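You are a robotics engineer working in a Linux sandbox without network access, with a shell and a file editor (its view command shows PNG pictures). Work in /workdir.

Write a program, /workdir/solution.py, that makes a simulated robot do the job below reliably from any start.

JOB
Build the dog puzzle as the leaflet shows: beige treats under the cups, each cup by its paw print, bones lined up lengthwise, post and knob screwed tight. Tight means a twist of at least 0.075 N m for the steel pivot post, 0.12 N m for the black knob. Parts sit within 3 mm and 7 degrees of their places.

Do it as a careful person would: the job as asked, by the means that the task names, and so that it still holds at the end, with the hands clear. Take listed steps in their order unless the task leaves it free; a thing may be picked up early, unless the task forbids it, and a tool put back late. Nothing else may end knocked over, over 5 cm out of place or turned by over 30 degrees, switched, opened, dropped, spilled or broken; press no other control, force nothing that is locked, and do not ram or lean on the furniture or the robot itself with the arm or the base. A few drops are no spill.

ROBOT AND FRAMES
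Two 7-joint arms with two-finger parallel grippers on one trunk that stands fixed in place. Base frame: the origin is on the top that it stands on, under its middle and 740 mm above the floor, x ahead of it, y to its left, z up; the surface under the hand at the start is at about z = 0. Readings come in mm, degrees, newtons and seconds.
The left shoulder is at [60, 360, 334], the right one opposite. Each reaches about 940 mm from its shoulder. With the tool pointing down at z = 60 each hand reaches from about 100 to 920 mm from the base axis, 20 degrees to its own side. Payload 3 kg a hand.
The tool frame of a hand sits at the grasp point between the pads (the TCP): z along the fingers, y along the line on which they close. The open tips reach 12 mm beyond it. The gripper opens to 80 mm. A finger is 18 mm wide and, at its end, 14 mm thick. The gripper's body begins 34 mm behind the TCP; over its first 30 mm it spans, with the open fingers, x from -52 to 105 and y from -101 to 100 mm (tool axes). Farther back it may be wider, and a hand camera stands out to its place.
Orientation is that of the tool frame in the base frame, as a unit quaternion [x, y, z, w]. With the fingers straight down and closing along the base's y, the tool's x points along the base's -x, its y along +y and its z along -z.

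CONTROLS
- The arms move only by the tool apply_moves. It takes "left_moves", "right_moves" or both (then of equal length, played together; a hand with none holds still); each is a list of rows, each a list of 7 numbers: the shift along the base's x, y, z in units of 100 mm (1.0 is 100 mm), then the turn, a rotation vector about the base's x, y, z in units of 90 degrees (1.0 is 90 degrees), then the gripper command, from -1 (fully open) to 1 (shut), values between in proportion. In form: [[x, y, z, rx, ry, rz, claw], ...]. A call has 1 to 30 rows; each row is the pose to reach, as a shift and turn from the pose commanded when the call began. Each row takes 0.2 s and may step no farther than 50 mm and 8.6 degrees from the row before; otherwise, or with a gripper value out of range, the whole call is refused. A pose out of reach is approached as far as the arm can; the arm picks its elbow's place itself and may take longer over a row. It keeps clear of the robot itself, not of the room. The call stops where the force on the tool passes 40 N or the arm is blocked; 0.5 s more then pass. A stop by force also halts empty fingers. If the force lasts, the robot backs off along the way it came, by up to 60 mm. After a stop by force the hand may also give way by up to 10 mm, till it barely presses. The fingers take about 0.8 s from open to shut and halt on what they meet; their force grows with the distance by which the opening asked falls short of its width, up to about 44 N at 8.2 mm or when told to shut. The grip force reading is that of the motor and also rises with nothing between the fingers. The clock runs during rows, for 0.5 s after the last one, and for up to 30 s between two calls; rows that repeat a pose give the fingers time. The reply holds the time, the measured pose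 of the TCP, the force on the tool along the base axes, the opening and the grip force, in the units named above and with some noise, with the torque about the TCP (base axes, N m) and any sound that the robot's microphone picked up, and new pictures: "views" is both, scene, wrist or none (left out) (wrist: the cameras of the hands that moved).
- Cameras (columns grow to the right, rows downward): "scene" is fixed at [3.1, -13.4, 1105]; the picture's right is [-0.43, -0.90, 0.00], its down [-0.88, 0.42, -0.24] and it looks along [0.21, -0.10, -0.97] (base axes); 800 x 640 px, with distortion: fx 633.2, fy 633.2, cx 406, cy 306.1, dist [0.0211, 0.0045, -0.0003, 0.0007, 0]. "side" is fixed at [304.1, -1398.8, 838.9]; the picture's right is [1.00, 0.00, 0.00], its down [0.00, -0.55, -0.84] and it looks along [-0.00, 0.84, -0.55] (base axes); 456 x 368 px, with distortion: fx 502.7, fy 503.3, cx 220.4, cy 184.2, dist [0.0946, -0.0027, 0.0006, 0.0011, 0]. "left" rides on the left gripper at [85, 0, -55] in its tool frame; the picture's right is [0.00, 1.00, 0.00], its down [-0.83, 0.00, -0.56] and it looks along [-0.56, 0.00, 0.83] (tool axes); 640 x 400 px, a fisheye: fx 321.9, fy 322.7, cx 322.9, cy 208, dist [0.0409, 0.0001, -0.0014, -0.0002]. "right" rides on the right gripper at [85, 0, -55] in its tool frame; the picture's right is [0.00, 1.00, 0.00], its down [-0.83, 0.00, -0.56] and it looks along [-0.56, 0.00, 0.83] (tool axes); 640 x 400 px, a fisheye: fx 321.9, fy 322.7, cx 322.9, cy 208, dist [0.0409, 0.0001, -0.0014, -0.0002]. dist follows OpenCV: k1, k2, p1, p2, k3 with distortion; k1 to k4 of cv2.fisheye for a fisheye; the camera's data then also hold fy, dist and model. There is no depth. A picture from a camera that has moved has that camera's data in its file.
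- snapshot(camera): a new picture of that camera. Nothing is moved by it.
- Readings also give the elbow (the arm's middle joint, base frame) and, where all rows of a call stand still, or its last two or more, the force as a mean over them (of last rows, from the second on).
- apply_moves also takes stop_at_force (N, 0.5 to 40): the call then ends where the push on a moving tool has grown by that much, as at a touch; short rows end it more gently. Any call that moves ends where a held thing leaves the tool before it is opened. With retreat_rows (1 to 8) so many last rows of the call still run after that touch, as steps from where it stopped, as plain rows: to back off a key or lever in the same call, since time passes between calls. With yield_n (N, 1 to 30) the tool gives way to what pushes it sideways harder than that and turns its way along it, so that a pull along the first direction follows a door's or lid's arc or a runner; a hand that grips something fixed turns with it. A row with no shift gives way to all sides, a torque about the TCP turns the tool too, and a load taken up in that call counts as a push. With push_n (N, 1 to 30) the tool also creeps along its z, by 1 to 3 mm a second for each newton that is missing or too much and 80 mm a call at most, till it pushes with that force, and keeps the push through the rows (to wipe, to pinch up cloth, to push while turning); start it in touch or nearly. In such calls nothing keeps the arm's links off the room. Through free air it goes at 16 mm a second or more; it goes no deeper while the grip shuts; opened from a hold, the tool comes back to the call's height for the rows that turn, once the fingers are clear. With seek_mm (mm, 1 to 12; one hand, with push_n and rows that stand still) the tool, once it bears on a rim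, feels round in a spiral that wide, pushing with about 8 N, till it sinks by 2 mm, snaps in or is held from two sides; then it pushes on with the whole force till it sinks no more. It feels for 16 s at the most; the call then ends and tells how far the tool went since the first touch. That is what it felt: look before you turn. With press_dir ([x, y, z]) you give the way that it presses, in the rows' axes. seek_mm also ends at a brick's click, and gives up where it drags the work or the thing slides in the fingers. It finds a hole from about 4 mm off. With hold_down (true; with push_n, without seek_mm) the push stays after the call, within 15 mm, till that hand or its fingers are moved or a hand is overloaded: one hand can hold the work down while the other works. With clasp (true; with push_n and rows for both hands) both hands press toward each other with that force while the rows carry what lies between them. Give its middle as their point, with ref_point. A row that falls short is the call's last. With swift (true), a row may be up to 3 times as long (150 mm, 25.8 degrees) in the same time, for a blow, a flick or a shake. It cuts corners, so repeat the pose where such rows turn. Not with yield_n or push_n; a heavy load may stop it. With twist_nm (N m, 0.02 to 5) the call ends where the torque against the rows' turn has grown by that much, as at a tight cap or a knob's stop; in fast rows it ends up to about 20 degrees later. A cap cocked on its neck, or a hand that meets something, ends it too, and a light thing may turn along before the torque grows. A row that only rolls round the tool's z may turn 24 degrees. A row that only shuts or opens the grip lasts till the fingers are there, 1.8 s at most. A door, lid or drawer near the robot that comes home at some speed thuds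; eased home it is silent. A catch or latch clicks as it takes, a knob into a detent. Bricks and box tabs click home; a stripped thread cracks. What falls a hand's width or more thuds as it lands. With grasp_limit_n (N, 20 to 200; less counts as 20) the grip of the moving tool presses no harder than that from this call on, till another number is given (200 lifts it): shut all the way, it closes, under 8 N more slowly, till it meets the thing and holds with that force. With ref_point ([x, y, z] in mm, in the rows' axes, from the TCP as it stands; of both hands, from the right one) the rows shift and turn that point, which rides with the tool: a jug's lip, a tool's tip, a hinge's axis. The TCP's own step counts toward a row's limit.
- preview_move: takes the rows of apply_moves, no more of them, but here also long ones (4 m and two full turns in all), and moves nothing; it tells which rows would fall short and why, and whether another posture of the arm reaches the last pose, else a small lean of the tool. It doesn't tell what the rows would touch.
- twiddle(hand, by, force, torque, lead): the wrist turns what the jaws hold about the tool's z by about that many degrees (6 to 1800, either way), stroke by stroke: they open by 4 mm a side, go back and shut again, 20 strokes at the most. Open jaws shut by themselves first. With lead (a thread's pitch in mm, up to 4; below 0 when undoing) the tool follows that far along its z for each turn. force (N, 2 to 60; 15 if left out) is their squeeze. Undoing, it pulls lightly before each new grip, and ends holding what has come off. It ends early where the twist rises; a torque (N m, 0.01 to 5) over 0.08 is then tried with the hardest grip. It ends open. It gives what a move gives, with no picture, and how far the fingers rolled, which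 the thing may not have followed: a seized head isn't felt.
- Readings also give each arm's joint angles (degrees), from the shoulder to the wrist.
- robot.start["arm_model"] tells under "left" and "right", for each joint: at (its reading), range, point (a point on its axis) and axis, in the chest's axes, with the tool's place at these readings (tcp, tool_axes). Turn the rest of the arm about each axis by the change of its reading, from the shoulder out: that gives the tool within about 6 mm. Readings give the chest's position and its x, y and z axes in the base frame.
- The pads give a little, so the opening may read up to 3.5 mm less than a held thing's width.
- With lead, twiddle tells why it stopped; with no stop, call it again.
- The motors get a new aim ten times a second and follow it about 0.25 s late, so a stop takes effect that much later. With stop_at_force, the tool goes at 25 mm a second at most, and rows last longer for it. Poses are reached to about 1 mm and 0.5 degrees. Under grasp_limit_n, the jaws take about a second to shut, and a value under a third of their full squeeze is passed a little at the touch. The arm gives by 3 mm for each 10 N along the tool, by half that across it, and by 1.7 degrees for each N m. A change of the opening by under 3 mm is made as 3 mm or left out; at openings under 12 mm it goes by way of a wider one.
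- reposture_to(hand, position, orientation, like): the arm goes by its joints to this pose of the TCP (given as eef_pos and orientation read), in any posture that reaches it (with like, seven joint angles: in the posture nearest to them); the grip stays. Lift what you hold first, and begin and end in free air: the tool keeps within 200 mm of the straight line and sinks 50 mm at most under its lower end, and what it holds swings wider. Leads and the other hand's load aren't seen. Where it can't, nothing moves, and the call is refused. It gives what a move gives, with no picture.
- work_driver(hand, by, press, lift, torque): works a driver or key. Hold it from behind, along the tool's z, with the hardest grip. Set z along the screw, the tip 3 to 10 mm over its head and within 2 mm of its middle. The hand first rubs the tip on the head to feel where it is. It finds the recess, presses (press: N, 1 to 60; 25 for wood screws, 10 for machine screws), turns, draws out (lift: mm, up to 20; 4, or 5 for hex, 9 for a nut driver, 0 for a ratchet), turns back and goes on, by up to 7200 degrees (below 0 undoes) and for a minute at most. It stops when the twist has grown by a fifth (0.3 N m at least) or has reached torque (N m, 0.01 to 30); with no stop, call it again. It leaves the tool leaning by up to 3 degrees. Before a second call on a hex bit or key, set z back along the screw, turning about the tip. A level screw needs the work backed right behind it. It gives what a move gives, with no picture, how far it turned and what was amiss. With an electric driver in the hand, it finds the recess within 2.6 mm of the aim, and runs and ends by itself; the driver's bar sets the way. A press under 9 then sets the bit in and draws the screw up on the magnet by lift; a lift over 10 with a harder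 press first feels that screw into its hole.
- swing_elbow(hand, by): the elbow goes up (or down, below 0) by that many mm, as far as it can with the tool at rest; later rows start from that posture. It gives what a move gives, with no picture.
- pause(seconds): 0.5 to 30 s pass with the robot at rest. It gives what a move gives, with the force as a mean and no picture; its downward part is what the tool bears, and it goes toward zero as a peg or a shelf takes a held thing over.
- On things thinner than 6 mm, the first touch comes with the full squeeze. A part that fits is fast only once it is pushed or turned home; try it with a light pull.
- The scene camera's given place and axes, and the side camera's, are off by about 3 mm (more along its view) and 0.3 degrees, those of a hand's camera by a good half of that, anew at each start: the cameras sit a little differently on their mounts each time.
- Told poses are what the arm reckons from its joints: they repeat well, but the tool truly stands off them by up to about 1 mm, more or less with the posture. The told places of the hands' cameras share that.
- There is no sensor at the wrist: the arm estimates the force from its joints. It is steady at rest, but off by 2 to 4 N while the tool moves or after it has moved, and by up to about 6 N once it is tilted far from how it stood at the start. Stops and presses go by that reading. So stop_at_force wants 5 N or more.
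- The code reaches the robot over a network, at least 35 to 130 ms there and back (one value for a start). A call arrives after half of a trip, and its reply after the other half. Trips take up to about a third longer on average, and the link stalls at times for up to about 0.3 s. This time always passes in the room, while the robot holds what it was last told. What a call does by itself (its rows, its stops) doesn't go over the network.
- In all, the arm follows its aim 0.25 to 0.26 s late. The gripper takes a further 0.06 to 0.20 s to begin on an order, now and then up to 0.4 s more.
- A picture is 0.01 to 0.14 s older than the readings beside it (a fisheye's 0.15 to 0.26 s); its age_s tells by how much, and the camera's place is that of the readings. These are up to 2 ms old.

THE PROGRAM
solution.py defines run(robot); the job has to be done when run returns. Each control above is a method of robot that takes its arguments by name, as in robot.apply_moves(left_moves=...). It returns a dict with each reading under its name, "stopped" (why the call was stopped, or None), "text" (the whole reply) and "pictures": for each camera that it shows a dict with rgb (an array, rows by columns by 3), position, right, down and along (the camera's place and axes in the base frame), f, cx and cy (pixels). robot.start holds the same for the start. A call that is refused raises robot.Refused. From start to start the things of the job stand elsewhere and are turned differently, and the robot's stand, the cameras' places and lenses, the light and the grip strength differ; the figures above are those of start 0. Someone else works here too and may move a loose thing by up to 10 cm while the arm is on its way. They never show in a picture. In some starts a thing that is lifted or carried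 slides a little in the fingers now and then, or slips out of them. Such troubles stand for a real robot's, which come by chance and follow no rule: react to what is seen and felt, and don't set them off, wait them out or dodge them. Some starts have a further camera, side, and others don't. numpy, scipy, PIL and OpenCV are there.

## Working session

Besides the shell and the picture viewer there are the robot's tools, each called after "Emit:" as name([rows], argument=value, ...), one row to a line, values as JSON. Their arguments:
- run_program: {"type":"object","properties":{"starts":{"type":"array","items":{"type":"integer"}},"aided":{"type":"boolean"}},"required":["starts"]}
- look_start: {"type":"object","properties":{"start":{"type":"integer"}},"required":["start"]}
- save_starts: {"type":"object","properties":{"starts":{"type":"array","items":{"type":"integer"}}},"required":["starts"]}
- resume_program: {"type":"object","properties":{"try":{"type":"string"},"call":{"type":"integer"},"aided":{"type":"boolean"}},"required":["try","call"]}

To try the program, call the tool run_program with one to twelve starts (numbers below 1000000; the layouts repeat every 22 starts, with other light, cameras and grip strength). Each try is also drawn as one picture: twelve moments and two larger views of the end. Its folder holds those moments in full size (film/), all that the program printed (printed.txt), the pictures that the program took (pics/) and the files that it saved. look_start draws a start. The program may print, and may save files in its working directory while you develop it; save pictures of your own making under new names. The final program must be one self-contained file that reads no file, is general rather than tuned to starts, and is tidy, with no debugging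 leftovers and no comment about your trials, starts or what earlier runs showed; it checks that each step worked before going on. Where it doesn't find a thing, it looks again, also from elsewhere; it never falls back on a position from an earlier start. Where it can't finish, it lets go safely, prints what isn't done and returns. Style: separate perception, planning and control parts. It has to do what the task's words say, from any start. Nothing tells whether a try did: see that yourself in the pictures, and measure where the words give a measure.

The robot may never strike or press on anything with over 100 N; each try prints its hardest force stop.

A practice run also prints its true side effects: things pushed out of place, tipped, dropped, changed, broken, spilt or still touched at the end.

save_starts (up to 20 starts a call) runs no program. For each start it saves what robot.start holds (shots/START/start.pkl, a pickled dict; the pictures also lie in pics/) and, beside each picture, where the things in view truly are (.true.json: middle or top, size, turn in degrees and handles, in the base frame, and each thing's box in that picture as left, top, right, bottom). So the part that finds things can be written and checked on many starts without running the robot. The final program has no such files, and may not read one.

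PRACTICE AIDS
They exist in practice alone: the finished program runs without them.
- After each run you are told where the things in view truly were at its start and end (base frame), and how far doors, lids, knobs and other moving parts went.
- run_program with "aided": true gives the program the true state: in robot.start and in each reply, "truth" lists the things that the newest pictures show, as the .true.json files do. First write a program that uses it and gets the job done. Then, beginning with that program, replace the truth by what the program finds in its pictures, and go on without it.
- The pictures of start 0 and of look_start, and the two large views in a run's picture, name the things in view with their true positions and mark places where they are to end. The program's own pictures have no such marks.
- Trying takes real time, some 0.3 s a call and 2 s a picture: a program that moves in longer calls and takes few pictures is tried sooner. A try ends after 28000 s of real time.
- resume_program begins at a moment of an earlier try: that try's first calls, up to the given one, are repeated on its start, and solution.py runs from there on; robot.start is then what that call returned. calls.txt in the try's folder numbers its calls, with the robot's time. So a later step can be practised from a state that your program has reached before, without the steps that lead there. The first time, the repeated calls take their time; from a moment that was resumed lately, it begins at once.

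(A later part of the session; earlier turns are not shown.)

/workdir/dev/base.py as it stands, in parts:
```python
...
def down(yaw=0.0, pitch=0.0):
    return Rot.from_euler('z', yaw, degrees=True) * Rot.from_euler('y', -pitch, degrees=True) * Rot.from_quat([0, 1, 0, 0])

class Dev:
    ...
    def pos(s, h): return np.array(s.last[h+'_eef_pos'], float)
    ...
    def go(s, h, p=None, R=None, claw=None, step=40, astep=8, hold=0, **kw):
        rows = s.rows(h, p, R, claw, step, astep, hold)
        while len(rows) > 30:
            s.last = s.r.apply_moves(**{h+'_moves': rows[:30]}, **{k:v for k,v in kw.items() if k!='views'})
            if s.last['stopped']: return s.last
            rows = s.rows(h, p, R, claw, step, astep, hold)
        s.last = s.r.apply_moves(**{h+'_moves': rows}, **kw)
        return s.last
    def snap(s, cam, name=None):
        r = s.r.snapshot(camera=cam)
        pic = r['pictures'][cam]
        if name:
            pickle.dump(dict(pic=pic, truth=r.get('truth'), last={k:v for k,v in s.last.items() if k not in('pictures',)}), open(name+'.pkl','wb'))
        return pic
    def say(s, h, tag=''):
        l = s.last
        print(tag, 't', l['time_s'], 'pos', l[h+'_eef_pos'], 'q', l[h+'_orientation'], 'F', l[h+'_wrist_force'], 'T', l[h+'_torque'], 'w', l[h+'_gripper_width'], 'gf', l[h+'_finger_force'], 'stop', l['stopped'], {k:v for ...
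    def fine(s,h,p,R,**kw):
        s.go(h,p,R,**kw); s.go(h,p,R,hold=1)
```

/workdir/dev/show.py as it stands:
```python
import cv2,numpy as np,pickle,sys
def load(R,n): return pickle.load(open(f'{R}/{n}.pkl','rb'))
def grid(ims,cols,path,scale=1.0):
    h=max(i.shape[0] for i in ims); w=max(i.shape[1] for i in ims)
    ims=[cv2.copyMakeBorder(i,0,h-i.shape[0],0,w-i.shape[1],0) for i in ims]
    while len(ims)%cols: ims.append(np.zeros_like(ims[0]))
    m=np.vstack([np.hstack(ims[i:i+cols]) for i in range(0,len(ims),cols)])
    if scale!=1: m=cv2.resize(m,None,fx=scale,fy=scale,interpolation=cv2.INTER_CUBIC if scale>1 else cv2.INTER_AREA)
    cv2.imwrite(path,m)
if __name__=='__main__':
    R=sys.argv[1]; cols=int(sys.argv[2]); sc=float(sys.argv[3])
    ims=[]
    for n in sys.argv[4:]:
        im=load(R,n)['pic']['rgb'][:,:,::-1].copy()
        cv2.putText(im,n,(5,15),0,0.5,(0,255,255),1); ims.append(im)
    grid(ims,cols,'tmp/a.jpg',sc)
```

Emit:
run_program(starts=[0])

```text
start 0: the program ran to its end; ended at 150 s after 27 calls; force stops 0; side effects: none; picture: runs/006_start0/film.png
truly, at the start (base frame, mm): puzzle board middle [318.0, -225.0, 15.0], turned -89.0 degrees; beige dog treat middle [156.0, -66.0, 8.0], turned 114.0 degrees; red hiding cup middle [368.0, 162.0, 26.0], turned 21.0 degrees; beige dog treat middle [112.0, 7.0, 8.0], turned -60.0 degrees; blue hiding cup middle [220.0, 182.0, 26.0], turned -44.0 degrees; beige dog treat middle [353.0, -1.0, 8.0], turned -104.0 degrees; yellow hiding cup middle [507.0, -106.0, 26.0], turned 54.0 degrees; beige dog treat middle [346.0, 66.0, 8.0], turned -170.0 degrees; green hiding cup middle [637.0, 49.0, 26.0], turned -67.0 degrees; orange treat bone middle [112.0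, -528.0, 11.0], turned 80.0 degrees; brown dog treat middle [240.0, -15.0, 8.0], turned 23.0 degrees; brown dog treat middle [261.0, 65.0, 8.0], turned -113.0 degrees; teal treat bone middle [301.0, -509.0, 11.0], turned -54.0 degrees; brown dog treat middle [522.0, -11.0, 8.0], turned -147.0 degrees; brown dog treat middle [572.0, -52.0, 8.0], turned -173.0 degrees; white cover bone middle [414.0, -480.0, 8.0], turned -90.0 degrees
truly, at the end (base frame, mm): puzzle board middle [317.0, -225.0, 15.0], turned -89.0 degrees; beige dog treat middle [156.0, -66.0, 8.0], turned 114.0 degrees; red hiding cup middle [368.0, 162.0, 26.0], turned 21.0 degrees; beige dog treat middle [112.0, 7.0, 8.0], turned -60.0 degrees; blue hiding cup middle [220.0, 182.0, 26.0], turned -44.0 degrees; beige dog treat middle [353.0, -1.0, 8.0], turned -104.0 degrees; yellow hiding cup middle [507.0, -106.0, 26.0], turned 54.0 degrees; beige dog treat middle [346.0, 66.0, 8.0], turned -170.0 degrees; green hiding cup middle [637.0, 49.0, 26.0], turned -67.0 degrees; orange treat bone middle [112.0, -528.0, 11.0], turned 80.0 degrees; brown dog treat middle [240.0, -15.0, 8.0], turned 23.0 degrees; brown dog treat middle [261.0, 65.0, 8.0], turned -113.0 degrees; teal treat bone middle [301.0, -509.0, 11.0], turned -54.0 degrees; brown dog treat middle [522.0, -11.0, 8.0], turned -147.0 degrees; brown dog treat middle [572.0, -52.0, 8.0], turned -173.0 degrees; white cover bone middle [414.0, -480.0, 8.0], turned -90.0 degrees
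 [-1.5, 1.1, 2.1] T [-0.17, 0.0, 0.03] w 11.8 gf 44.1 stop stopped in row 9 (right hand): the force on the tool changed by as much as was asked; the commanded pose now lies on the row's line, as far along as the tool got {}
push t 23.2 pos [316.3, -224.6, 106.3] q [-0.003, 1.0, 0.001, -0.002] F [-1.1, 1.1, 2.0] T [-0.18, 0.01, 0.05] w 11.8 gf 44.6 stop None {}
twiddle t 50.1 pos [317.5, -224.6, 105.6] q [0.005, 1.0, 0.004, -0.004] F [-0.1, 1.2, 0.7] T [-0.12, -0.09, 0.14] w 20.0 gf 0.1 stop None {'fingers rolled': 360.0, 'strokes': 4}
twiddle t 77.9 pos [316.6, -224.6, 104.2] q [0.008, 1.0, 0.006, -0.006] F [-1.3, 0.8, 0.0] T [-0.08, -0.1, 0.01] w 20.0 gf 0.0 stop None {'fingers rolled': 360.0, 'strokes': 4}
twiddle t 115.1 pos [317.4, -224.6, 102.8] q [0.149, 0.989, 0.002, -0.007] F [-0.8, -0.7, 0.2] T [-0.02, 0.09, 0.02] w 20.0 gf 0.2 stop the twist at the wrist rose to the torque asked for {'fingers rolled': 323.0, 'strokes': 5}
twiddle t 126.8 pos [317.4, -224.6, 102.8] q [0.208, 0.978, 0.001, -0.006] F [-0.8, -0.2, 0.3] T [0.06, 0.11, 0.1] w 20.7 gf 0.1 stop the twist at the wrist rose to the torque asked for {'fingers rolled': 2.0, 'strokes': 2}
twiddle t 138.1 pos [317.4, -224.7, 102.7] q [0.241, 0.97, 0.002, -0.006] F [-1.9, 1.2, -0.8] T [-0.14, -0.07, 0.09] w 20.0 gf 0.1 stop the twist at the wrist rose to the torque asked for {'fingers rolled': 2.0, 'strokes': 2}
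twiddle t 149.6 pos [317.4, -224.7, 102.5] q [0.263, 0.965, 0.002, -0.006] F [-1.0, 0.7, 0.7] T [-0.11, -0.06, 0.05] w 20.0 gf 0.1 stop the twist at the wrist rose to the torque asked for {'fingers rolled': 2.0, 'strokes': 2}
time_s: 149.6
left_eef_pos: [400.5, 299.2, 300.6]
left_orientation: [0.0, 1.0, 0.0, 0.0]
left_wrist_force: [-2.3, 0.8, 0.0]
left_mean force: [-2.31, 0.82, 0.07]
left_torque: [-0.33, -0.04, 0.01]
left_gripper_width: 79.9
left_finger_force: 0.1
left_joint angles: [14.3, -34.7, -4.1, 156.5, -2.7, 58.1, 12.4]
left_elbow: [-46.8, 392.9, 640.9]
right_eef_pos: [317.4, -224.7, 102.5]
right_orientation: [0.263, 0.965, 0.002, -0.006]
right_wrist_force: [-1.0, 0.7, 0.7]
right_mean force: [-1.03, 0.68, 0.61]
right_torque: [-0.11, -0.06, 0.05]
right_gripper_width: 20.0
right_finger_force: 0.1
right_joint angles: [-11.5, -13.4, 50.2, 173.4, 35.7, 18.9, 34.1]
right_elbow: [51.1, -294.0, 653.9]
chest position: [0.1, 0.1, 334.2]
chest axes: [[1.0, 0.0, 0.0], [0.0, 1.0, 0.0], [0.0, 0.0, 1.0]]
fingers rolled: 2.0
strokes: 2
stopped: the twist at the wrist rose to the torque asked for
```

```bash
cd /workdir; R=$(ls -d runs/* | tail -1); head -16 $R/printed.txt | cut -c1-400; python3 dev/show.py $R 3 1 p0 p1 p2 p4 p5 p6
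```

```text
above t 5.4 pos [449.5, -323.5, 199.9] q [0.0, 1.0, -0.001, 0.0] F [-1.6, -0.2, 1.2] T [0.0, -0.14, 0.09] w 40.0 gf 0.1 stop None {}
at t 6.6 pos [449.4, -323.5, 89.6] q [-0.001, 1.0, -0.001, -0.001] F [-1.5, 0.5, 1.1] T [-0.03, -0.1, 0.13] w 40.0 gf 0.1 stop None {}
at t 7.4 pos [449.1, -323.8, 90.8] q [0.0, 1.0, 0.0, 0.0] F [-1.8, 0.5, 0.5] T [-0.06, -0.18, 0.01] w 40.0 gf 0.0 stop None {}
shut t 8.8 pos [449.0, -324.2, 90.7] q [0.0, 1.0, 0.003, 0.002] F [-1.9, 0.0, 0.6] T [-0.16, -0.15, -0.05] w 11.8 gf 43.9 stop None {}
up t 10.5 pos [450.2, -323.4, 159.9] q [-0.001, 1.0, 0.0, 0.001] F [-0.9, 0.9, -0.3] T [-0.07, -0.1, 0.02] w 11.8 gf 44.0 stop None {}
touch t 16.0 pos [316.8, -249.7, 114.5] q [0.002, 1.0, -0.001, 0.002] F [-1.3, -0.1, 0.1] T [0.0, -0.05, 0.22] w 11.8 gf 44.2 stop stopped in row 10 (right hand): the force on the tool changed by as much as was asked; the commanded pose now lies on the row's line, as far along as the tool got {}
up t 16.8 pos [317.2, -250.0, 125.1] q [-0.003, 1.0, 0.001, -0.003] F [-2.1, 0.6, -2.2] T [-0.08, -0.17, -0.05] w 11.8 gf 44.1 stop None {}
over t 18.7 pos [317.3, -224.4, 121.6] q [0.002, 1.0, -0.001, 0.002] F [-1.5, -0.1, 0.0] T [0.09, -0.03, 0.07] w 11.8 gf 43.9 stop None {}
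in t 21.3 pos [316.3, -224.6, 106.3] q [-0.002, 1.0, 0.001, -0.002] F [-1.5, 1.1, 2.1] T [-0.17, 0.0, 0.03] w 11.8 gf 44.1 stop stopped in row 9 (right hand): the force on the tool changed by as much as was asked; the commanded pose now lies on the row's line, as far along as the tool got {}
push t 23.2 pos [316.3, -224.6, 106.3] q [-0.003, 1.0, 0.001, -0.002] F [-1.1, 1.1, 2.0] T [-0.18, 0.01, 0.05] w 11.8 gf 44.6 stop None {}
twiddle t 50.1 pos [317.5, -224.6, 105.6] q [0.005, 1.0, 0.004, -0.004] F [-0.1, 1.2, 0.7] T [-0.12, -0.09, 0.14] w 20.0 gf 0.1 stop None {'fingers rolled': 360.0, 'strokes': 4}
twiddle t 77.9 pos [316.6, -224.6, 104.2] q [0.008, 1.0, 0.006, -0.006] F [-1.3, 0.8, 0.0] T [-0.08, -0.1, 0.01] w 20.0 gf 0.0 stop None {'fingers rolled': 360.0, 'strokes': 4}
twiddle t 115.1 pos [317.4, -224.6, 102.8] q [0.149, 0.989, 0.002, -0.007] F [-0.8, -0.7, 0.2] T [-0.02, 0.09, 0.02] w 20.0 gf 0.2 stop the twist at the wrist rose to the torque asked for {'fingers rolled': 323.0, 'strokes': 5}
twiddle t 126.8 pos [317.4, -224.6, 102.8] q [0.208, 0.978, 0.001, -0.006] F [-0.8, -0.2, 0.3] T [0.06, 0.11, 0.1] w 20.7 gf 0.1 stop the twist at the wrist rose to the torque asked for {'fingers rolled': 2.0, 'strokes': 2}
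twiddle t 138.1 pos [317.4, -224.7, 102.7] q [0.241, 0.97, 0.002, -0.006] F [-1.9, 1.2, -0.8] T [-0.14, -0.07, 0.09] w 20.0 gf 0.1 stop the twist at the wrist rose to the torque asked for {'fingers rolled': 2.0, 'strokes': 2}
twiddle t 149.6 pos [317.4, -224.7, 102.5] q [0.263, 0.965, 0.002, -0.006] F [-1.0, 0.7, 0.7] T [-0.11, -0.06, 0.05] w 20.0 gf 0.1 stop the twist at the wrist rose to the torque asked for {'fingers rolled': 2.0, 'strokes': 2}
```

View /workdir/tmp/a.jpg

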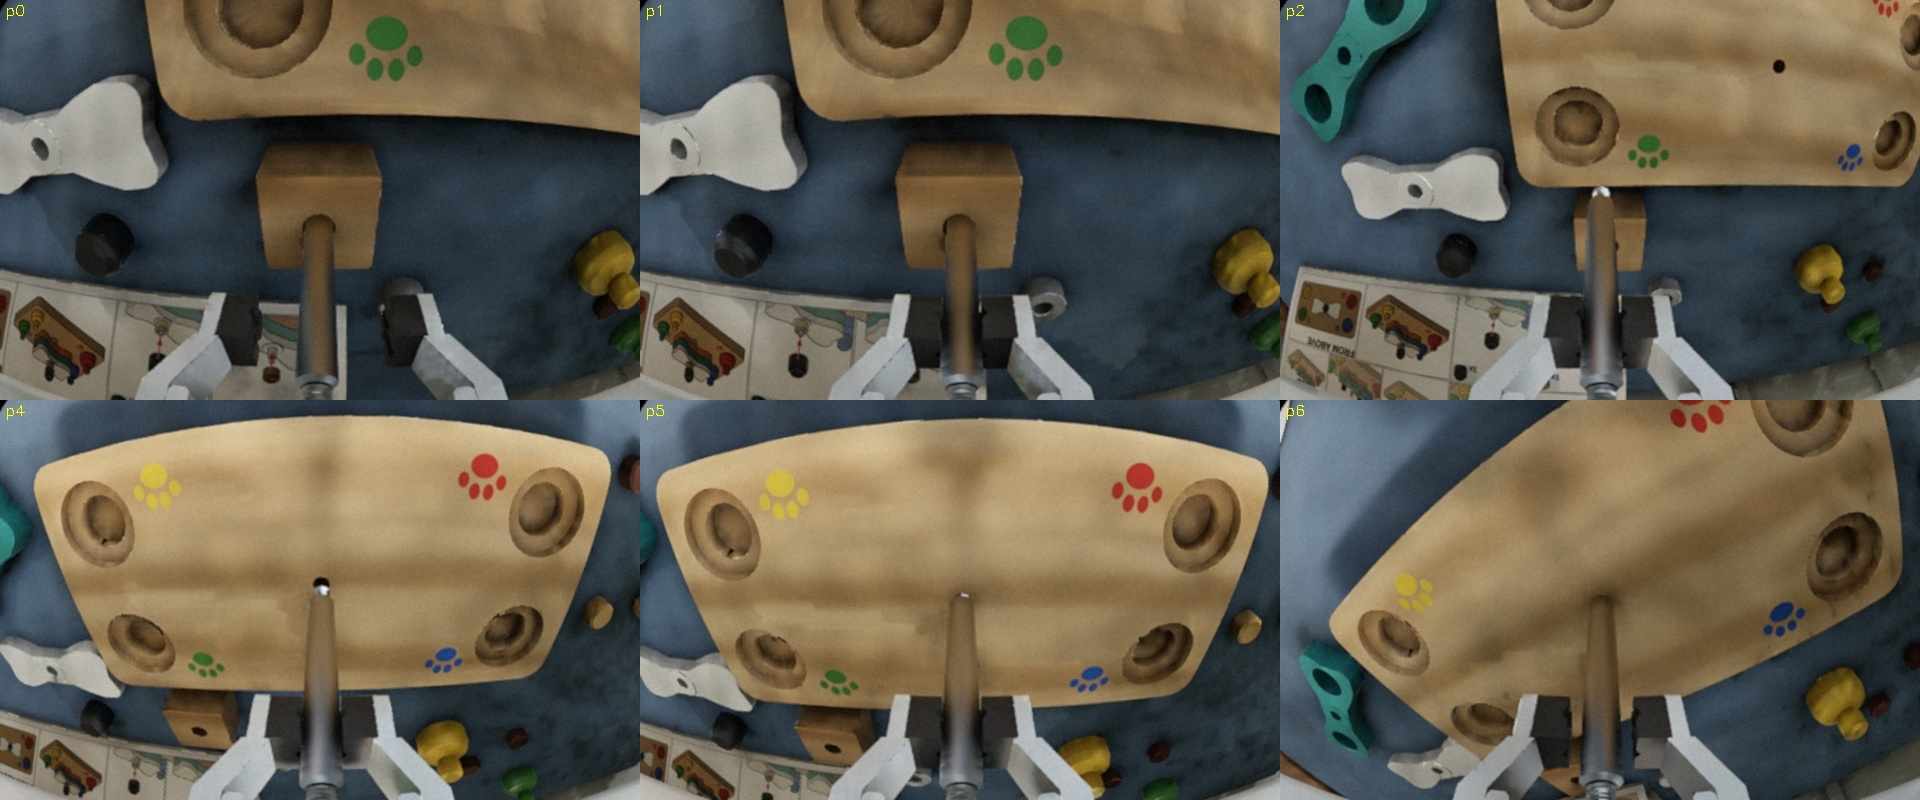

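```bash
cd /workdir; cat > dev/e5.py <<'E'
def run(robot):
    d = Dev(robot); h='right'
    c=np.array([316.8,-224.5,0])
    d.go(h,claw=-1)
    d.go(h,c+(0,0,150),down(0))
    d.snap(h,'p0')
    for off in (0,-24,-30,-36,-42,-48,-54,-62, 30, 45):
        d.go(h,c+(off,0,125),down(0))
        d.go(h,c+(off,0,45),down(0),step=4,stop_at_force=6); l=d.last; print(off,l['right_eef_pos'],bool(l['stopped']),l['right_wrist_force'])
        d.go(h,c+(off,0,125),down(0))
    d.go(h,c+(0,0,125),down(0),claw=0.4)
    d.fine(h,c+(0,0,103),down(0))
    for tq in (0.15,0.2,0.3,0.5,0.8,1.5):
        d.last=robot.twiddle(hand=h,by=60,force=30,torque=tq,lead=1.25); d.say(h,f'twiddle {tq}')
    d.snap(h,'p6')
E
cat dev/base.py dev/e5.py > solution.py; tail -8 runs/006_start0/calls.txt
```

```text
20 23.2 s apply_moves
21 50.1 s twiddle
22 77.9 s twiddle
23 115.1 s twiddle
24 126.8 s twiddle
25 138.1 s twiddle
26 149.6 s twiddle
27 149.7 s snapshot
```

Emit:
resume_program(try="006_start0", call=23)

```text
start 0: the program ran to its end; ended at 243 s after 43 calls; force stops 1, the hardest at 40 N; side effects: none; picture: runs/007_start0/film.png
truly, at the start (base frame, mm): puzzle board middle [318.0, -225.0, 15.0], turned -89.0 degrees; beige dog treat middle [156.0, -66.0, 8.0], turned 114.0 degrees; red hiding cup middle [368.0, 162.0, 26.0], turned 21.0 degrees; beige dog treat middle [112.0, 7.0, 8.0], turned -60.0 degrees; blue hiding cup middle [220.0, 182.0, 26.0], turned -44.0 degrees; beige dog treat middle [353.0, -1.0, 8.0], turned -104.0 degrees; yellow hiding cup middle [507.0, -106.0, 26.0], turned 54.0 degrees; beige dog treat middle [346.0, 66.0, 8.0], turned -170.0 degrees; green hiding cup middle [637.0, 49.0, 26.0], turned -67.0 degrees; orange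 treat bone middle [112.0, -528.0, 11.0], turned 80.0 degrees; brown dog treat middle [240.0, -15.0, 8.0], turned 23.0 degrees; brown dog treat middle [261.0, 65.0, 8.0], turned -113.0 degrees; teal treat bone middle [301.0, -509.0, 11.0], turned -54.0 degrees; brown dog treat middle [522.0, -11.0, 8.0], turned -147.0 degrees; brown dog treat middle [572.0, -52.0, 8.0], turned -173.0 degrees; white cover bone middle [414.0, -480.0, 8.0], turned -90.0 degrees
truly, at the end (base frame, mm): puzzle board middle [315.0, -227.0, 15.0], turned -89.0 degrees; beige dog treat middle [156.0, -66.0, 8.0], turned 114.0 degrees; red hiding cup middle [368.0, 162.0, 26.0], turned 21.0 degrees; beige dog treat middle [112.0, 7.0, 8.0], turned -60.0 degrees; blue hiding cup middle [220.0, 182.0, 26.0], turned -44.0 degrees; beige dog treat middle [353.0, -1.0, 8.0], turned -104.0 degrees; yellow hiding cup middle [507.0, -106.0, 26.0], turned 54.0 degrees; beige dog treat middle [346.0, 66.0, 8.0], turned -170.0 degrees; green hiding cup middle [637.0, 49.0, 26.0], turned -67.0 degrees; orange treat bone middle [112.0, -528.0, 11.0], turned 80.0 degrees; brown dog treat middle [240.0, -15.0, 8.0], turned 23.0 degrees; brown dog treat middle [261.0, 65.0, 8.0], turned -113.0 degrees; teal treat bone middle [301.0, -509.0, 11.0], turned -54.0 degrees; brown dog treat middle [522.0, -11.0, 8.0], turned -147.0 degrees; brown dog treat middle [572.0, -52.0, 8.0], turned -173.0 degrees; white cover bone middle [414.0, -480.0, 8.0], turned -90.0 degrees
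0 [318.3, -223.6, 93.4] True [-0.8, -0.1, 0.2]
-24 [292.8, -224.7, 72.2] True [-0.2, -0.7, 0.9]
-30 [286.8, -224.3, 82.3] True [-1.1, 0.7, 1.0]
-36 [281.0, -224.6, 82.2] True [-1.4, 0.5, 0.6]
-42 [277.6, -224.0, 82.7] True [-1.1, 0.5, 1.5]
-48 [273.7, -223.7, 82.6] True [-1.5, 0.2, 3.6]
-54 [271.1, -222.4, 82.5] True [-0.3, 1.0, 2.7]
-62 [269.1, -222.4, 82.7] True [-0.5, 1.3, 1.2]
30 [346.6, -224.5, 43.8] False [-1.5, -0.4, 2.8]
45 [362.1, -224.5, 46.2] True [-1.4, 1.0, 3.6]
twiddle 0.15 t 181.8 pos [318.2, -224.8, 103.5] q [0.117, 0.993, 0.0, 0.001] F [-2.5, 0.9, 1.0] T [-0.15, -0.14, -0.07] w 20.0 gf 0.0 stop the twist at the wrist rose to the torque asked for {'stops so far': '1, the hardest at 40 N', 'fingers rolled': 2.0, 'strokes': 2}
twiddle 0.2 t 194.8 pos [318.6, -225.7, 103.2] q [0.33, 0.944, 0.0, 0.001] F [-2.3, 1.2, -0.2] T [-0.12, -0.07, -0.09] w 20.0 gf 0.0 stop the twist at the wrist rose to the torque asked for {'stops so far': '1, the hardest at 40 N', 'fingers rolled': 17.0, 'strokes': 2}
twiddle 0.3 t 203.7 pos [316.8, -226.1, 103.3] q [0.759, 0.651, -0.001, 0.001] F [-0.4, 0.4, 0.7] T [-0.18, 0.06, -0.05] w 20.0 gf 0.1 stop None {'stops so far': '1, the hardest at 40 N', 'fingers rolled': 60.0, 'strokes': 1}
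twiddle 0.5 t 217.1 pos [315.3, -227.5, 103.3] q [0.838, 0.546, 0.0, 0.0] F [-1.2, -0.5, 0.9] T [0.06, -0.02, 0.02] w 20.0 gf 0.0 stop None {'stops so far': '1, the hardest at 40 N', 'fingers rolled': 60.0, 'strokes': 1}
twiddle 0.8 t 229.8 pos [314.7, -228.1, 103.8] q [0.833, 0.554, 0.001, -0.001] F [-1.3, -0.5, 0.2] T [0.05, 0.0, -0.16] w 20.0 gf 0.0 stop None {'stops so far': '1, the hardest at 40 N', 'fingers rolled': 60.0, 'strokes': 1}
twiddle 1.5 t 242.9 pos [314.5, -227.8, 104.0] q [0.829, 0.559, 0.002, -0.002] F [-2.8, 0.3, 0.4] T [-0.02, -0.18, -0.02] w 20.0 gf 0.1 stop None {'stops so far': '1, the hardest at 40 N', 'fingers rolled': 60.0, 'strokes': 1}
```

```bash
cd /workdir; R=$(ls -d runs/* | tail -1); head -16 $R/printed.txt | cut -c1-300
```

```text
0 [318.3, -223.6, 93.4] True [-0.8, -0.1, 0.2]
-24 [292.8, -224.7, 72.2] True [-0.2, -0.7, 0.9]
-30 [286.8, -224.3, 82.3] True [-1.1, 0.7, 1.0]
-36 [281.0, -224.6, 82.2] True [-1.4, 0.5, 0.6]
-42 [277.6, -224.0, 82.7] True [-1.1, 0.5, 1.5]
-48 [273.7, -223.7, 82.6] True [-1.5, 0.2, 3.6]
-54 [271.1, -222.4, 82.5] True [-0.3, 1.0, 2.7]
-62 [269.1, -222.4, 82.7] True [-0.5, 1.3, 1.2]
30 [346.6, -224.5, 43.8] False [-1.5, -0.4, 2.8]
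45 [362.1, -224.5, 46.2] True [-1.4, 1.0, 3.6]
twiddle 0.15 t 181.8 pos [318.2, -224.8, 103.5] q [0.117, 0.993, 0.0, 0.001] F [-2.5, 0.9, 1.0] T [-0.15, -0.14, -0.07] w 20.0 gf 0.0 stop the twist at the wrist rose to the torque asked for {'stops so far': '1, the hardest at 40 N', 'fingers rolled': 2.0, 'strokes': 2}
twiddle 0.2 t 194.8 pos [318.6, -225.7, 103.2] q [0.33, 0.944, 0.0, 0.001] F [-2.3, 1.2, -0.2] T [-0.12, -0.07, -0.09] w 20.0 gf 0.0 stop the twist at the wrist rose to the torque asked for {'stops so far': '1, the hardest at 40 N', 'fingers rolled': 17.0, 'strokes': 2}
twiddle 0.3 t 203.7 pos [316.8, -226.1, 103.3] q [0.759, 0.651, -0.001, 0.001] F [-0.4, 0.4, 0.7] T [-0.18, 0.06, -0.05] w 20.0 gf 0.1 stop None {'stops so far': '1, the hardest at 40 N', 'fingers rolled': 60.0, 'strokes': 1}
twiddle 0.5 t 217.1 pos [315.3, -227.5, 103.3] q [0.838, 0.546, 0.0, 0.0] F [-1.2, -0.5, 0.9] T [0.06, -0.02, 0.02] w 20.0 gf 0.0 stop None {'stops so far': '1, the hardest at 40 N', 'fingers rolled': 60.0, 'strokes': 1}
twiddle 0.8 t 229.8 pos [314.7, -228.1, 103.8] q [0.833, 0.554, 0.001, -0.001] F [-1.3, -0.5, 0.2] T [0.05, 0.0, -0.16] w 20.0 gf 0.0 stop None {'stops so far': '1, the hardest at 40 N', 'fingers rolled': 60.0, 'strokes': 1}
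twiddle 1.5 t 242.9 pos [314.5, -227.8, 104.0] q [0.829, 0.559, 0.002, -0.002] F [-2.8, 0.3, 0.4] T [-0.02, -0.18, -0.02] w 20.0 gf 0.1 stop None {'stops so far': '1, the hardest at 40 N', 'fingers rolled': 60.0, 'strokes': 1}
```

```bash
cd /workdir
cat > dev/e6.py <<'E'
def run(robot):
    d = Dev(robot)
    SH={'left':np.array([60,360.]),'right':np.array([60,-360.])}
    T0=robot.start['truth']
    prev={i:np.array(t['centre']) for i,t in enumerate(T0)}
    def near(name,p):
        c=[t for t in d.last['truth'] if t['name']==name]
        return min(c,key=lambda t:np.linalg.norm(np.array(t['centre'])[:2]-p[:2])) if c else None
    d.go('left',(400,480,300),down(0)); d.go('right',(400,-480,300),down(0))
    b=[t for t in T0 if 'board' in t['name']][0]['centre']
    h='left' if b[1]<0 else 'right'
    n=0
    for t in T0:
        p=np.array(t['centre'])
        r=np.linalg.norm(p[:2]-SH[h])
        if not('cup' in t['name'] or 'dog treat' in t['name']) or not 340<r<760 or p[0]<200 or n>=7: continue
        n+=1
        d.go(h,(p[0],p[1],170),down(0),claw=-0.1)
        q=near(t['name'],p); out=[t['name'][:8]]
        if q is None: continue
        if np.linalg.norm(np.array(q['centre'])-p)>2: out.append(f"MOVED_A {p} {q['centre']}"); p=np.array(q['centre'])
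        z=42 if 'cup' in t['name'] else 17
        d.go(h,(p[0],p[1],z+55),down(0)); q=near(t['name'],p)
        if np.linalg.norm(np.array(q['centre'])-p)>2: out.append(f"MOVED_B {p} {q['centre']}"); p=np.array(q['centre']); d.go(h,(p[0],p[1],z+55),down(0))
        d.go(h,(p[0],p[1],z),down(0),step=15); q=near(t['name'],p)
        if np.linalg.norm(np.array(q['centre'])-p)>2: out.append(f"MOVED_C {p} {q['centre']}")
        d.go(h,claw=1); q=near(t['name'],p); rel0=np.array(q['centre'])-d.pos(h); out.append(f"w{d.last[h+'_gripper_width']} f{d.last[h+'_finger_force']}")
        for k,w in enumerate([(p[0],p[1],130),(b[0],b[1],130),(b[0],b[1],100),(p[0],p[1],130),(p[0],p[1],z+5)]):
            d.go(h,w,down(0),step=30); q=near(t['name'],d.pos(h)); rel=np.array(q['centre'])-d.pos(h)
            if d.last['stopped'] or np.linalg.norm(rel-rel0)>1.5 or q['tilt']>1:
                out.append(f"[{k} t{d.last['time_s']} d{np.round(rel-rel0,1)} tilt{q['tilt']} w{d.last[h+'_gripper_width']} {d.last['stopped']} {d.last.get('sound')}]"); rel0=rel
                if d.last[h+'_gripper_width']<10 or d.last['stopped']:
                    print(d.last['text'][-300:]); break
        d.go(h,claw=-0.1); d.go(h,d.pos(h)*[1,1,0]+[0,0,170],down(0))
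        print(*out)
E
cat dev/base.py dev/e6.py > solution.py
```

```text
(no output)
```

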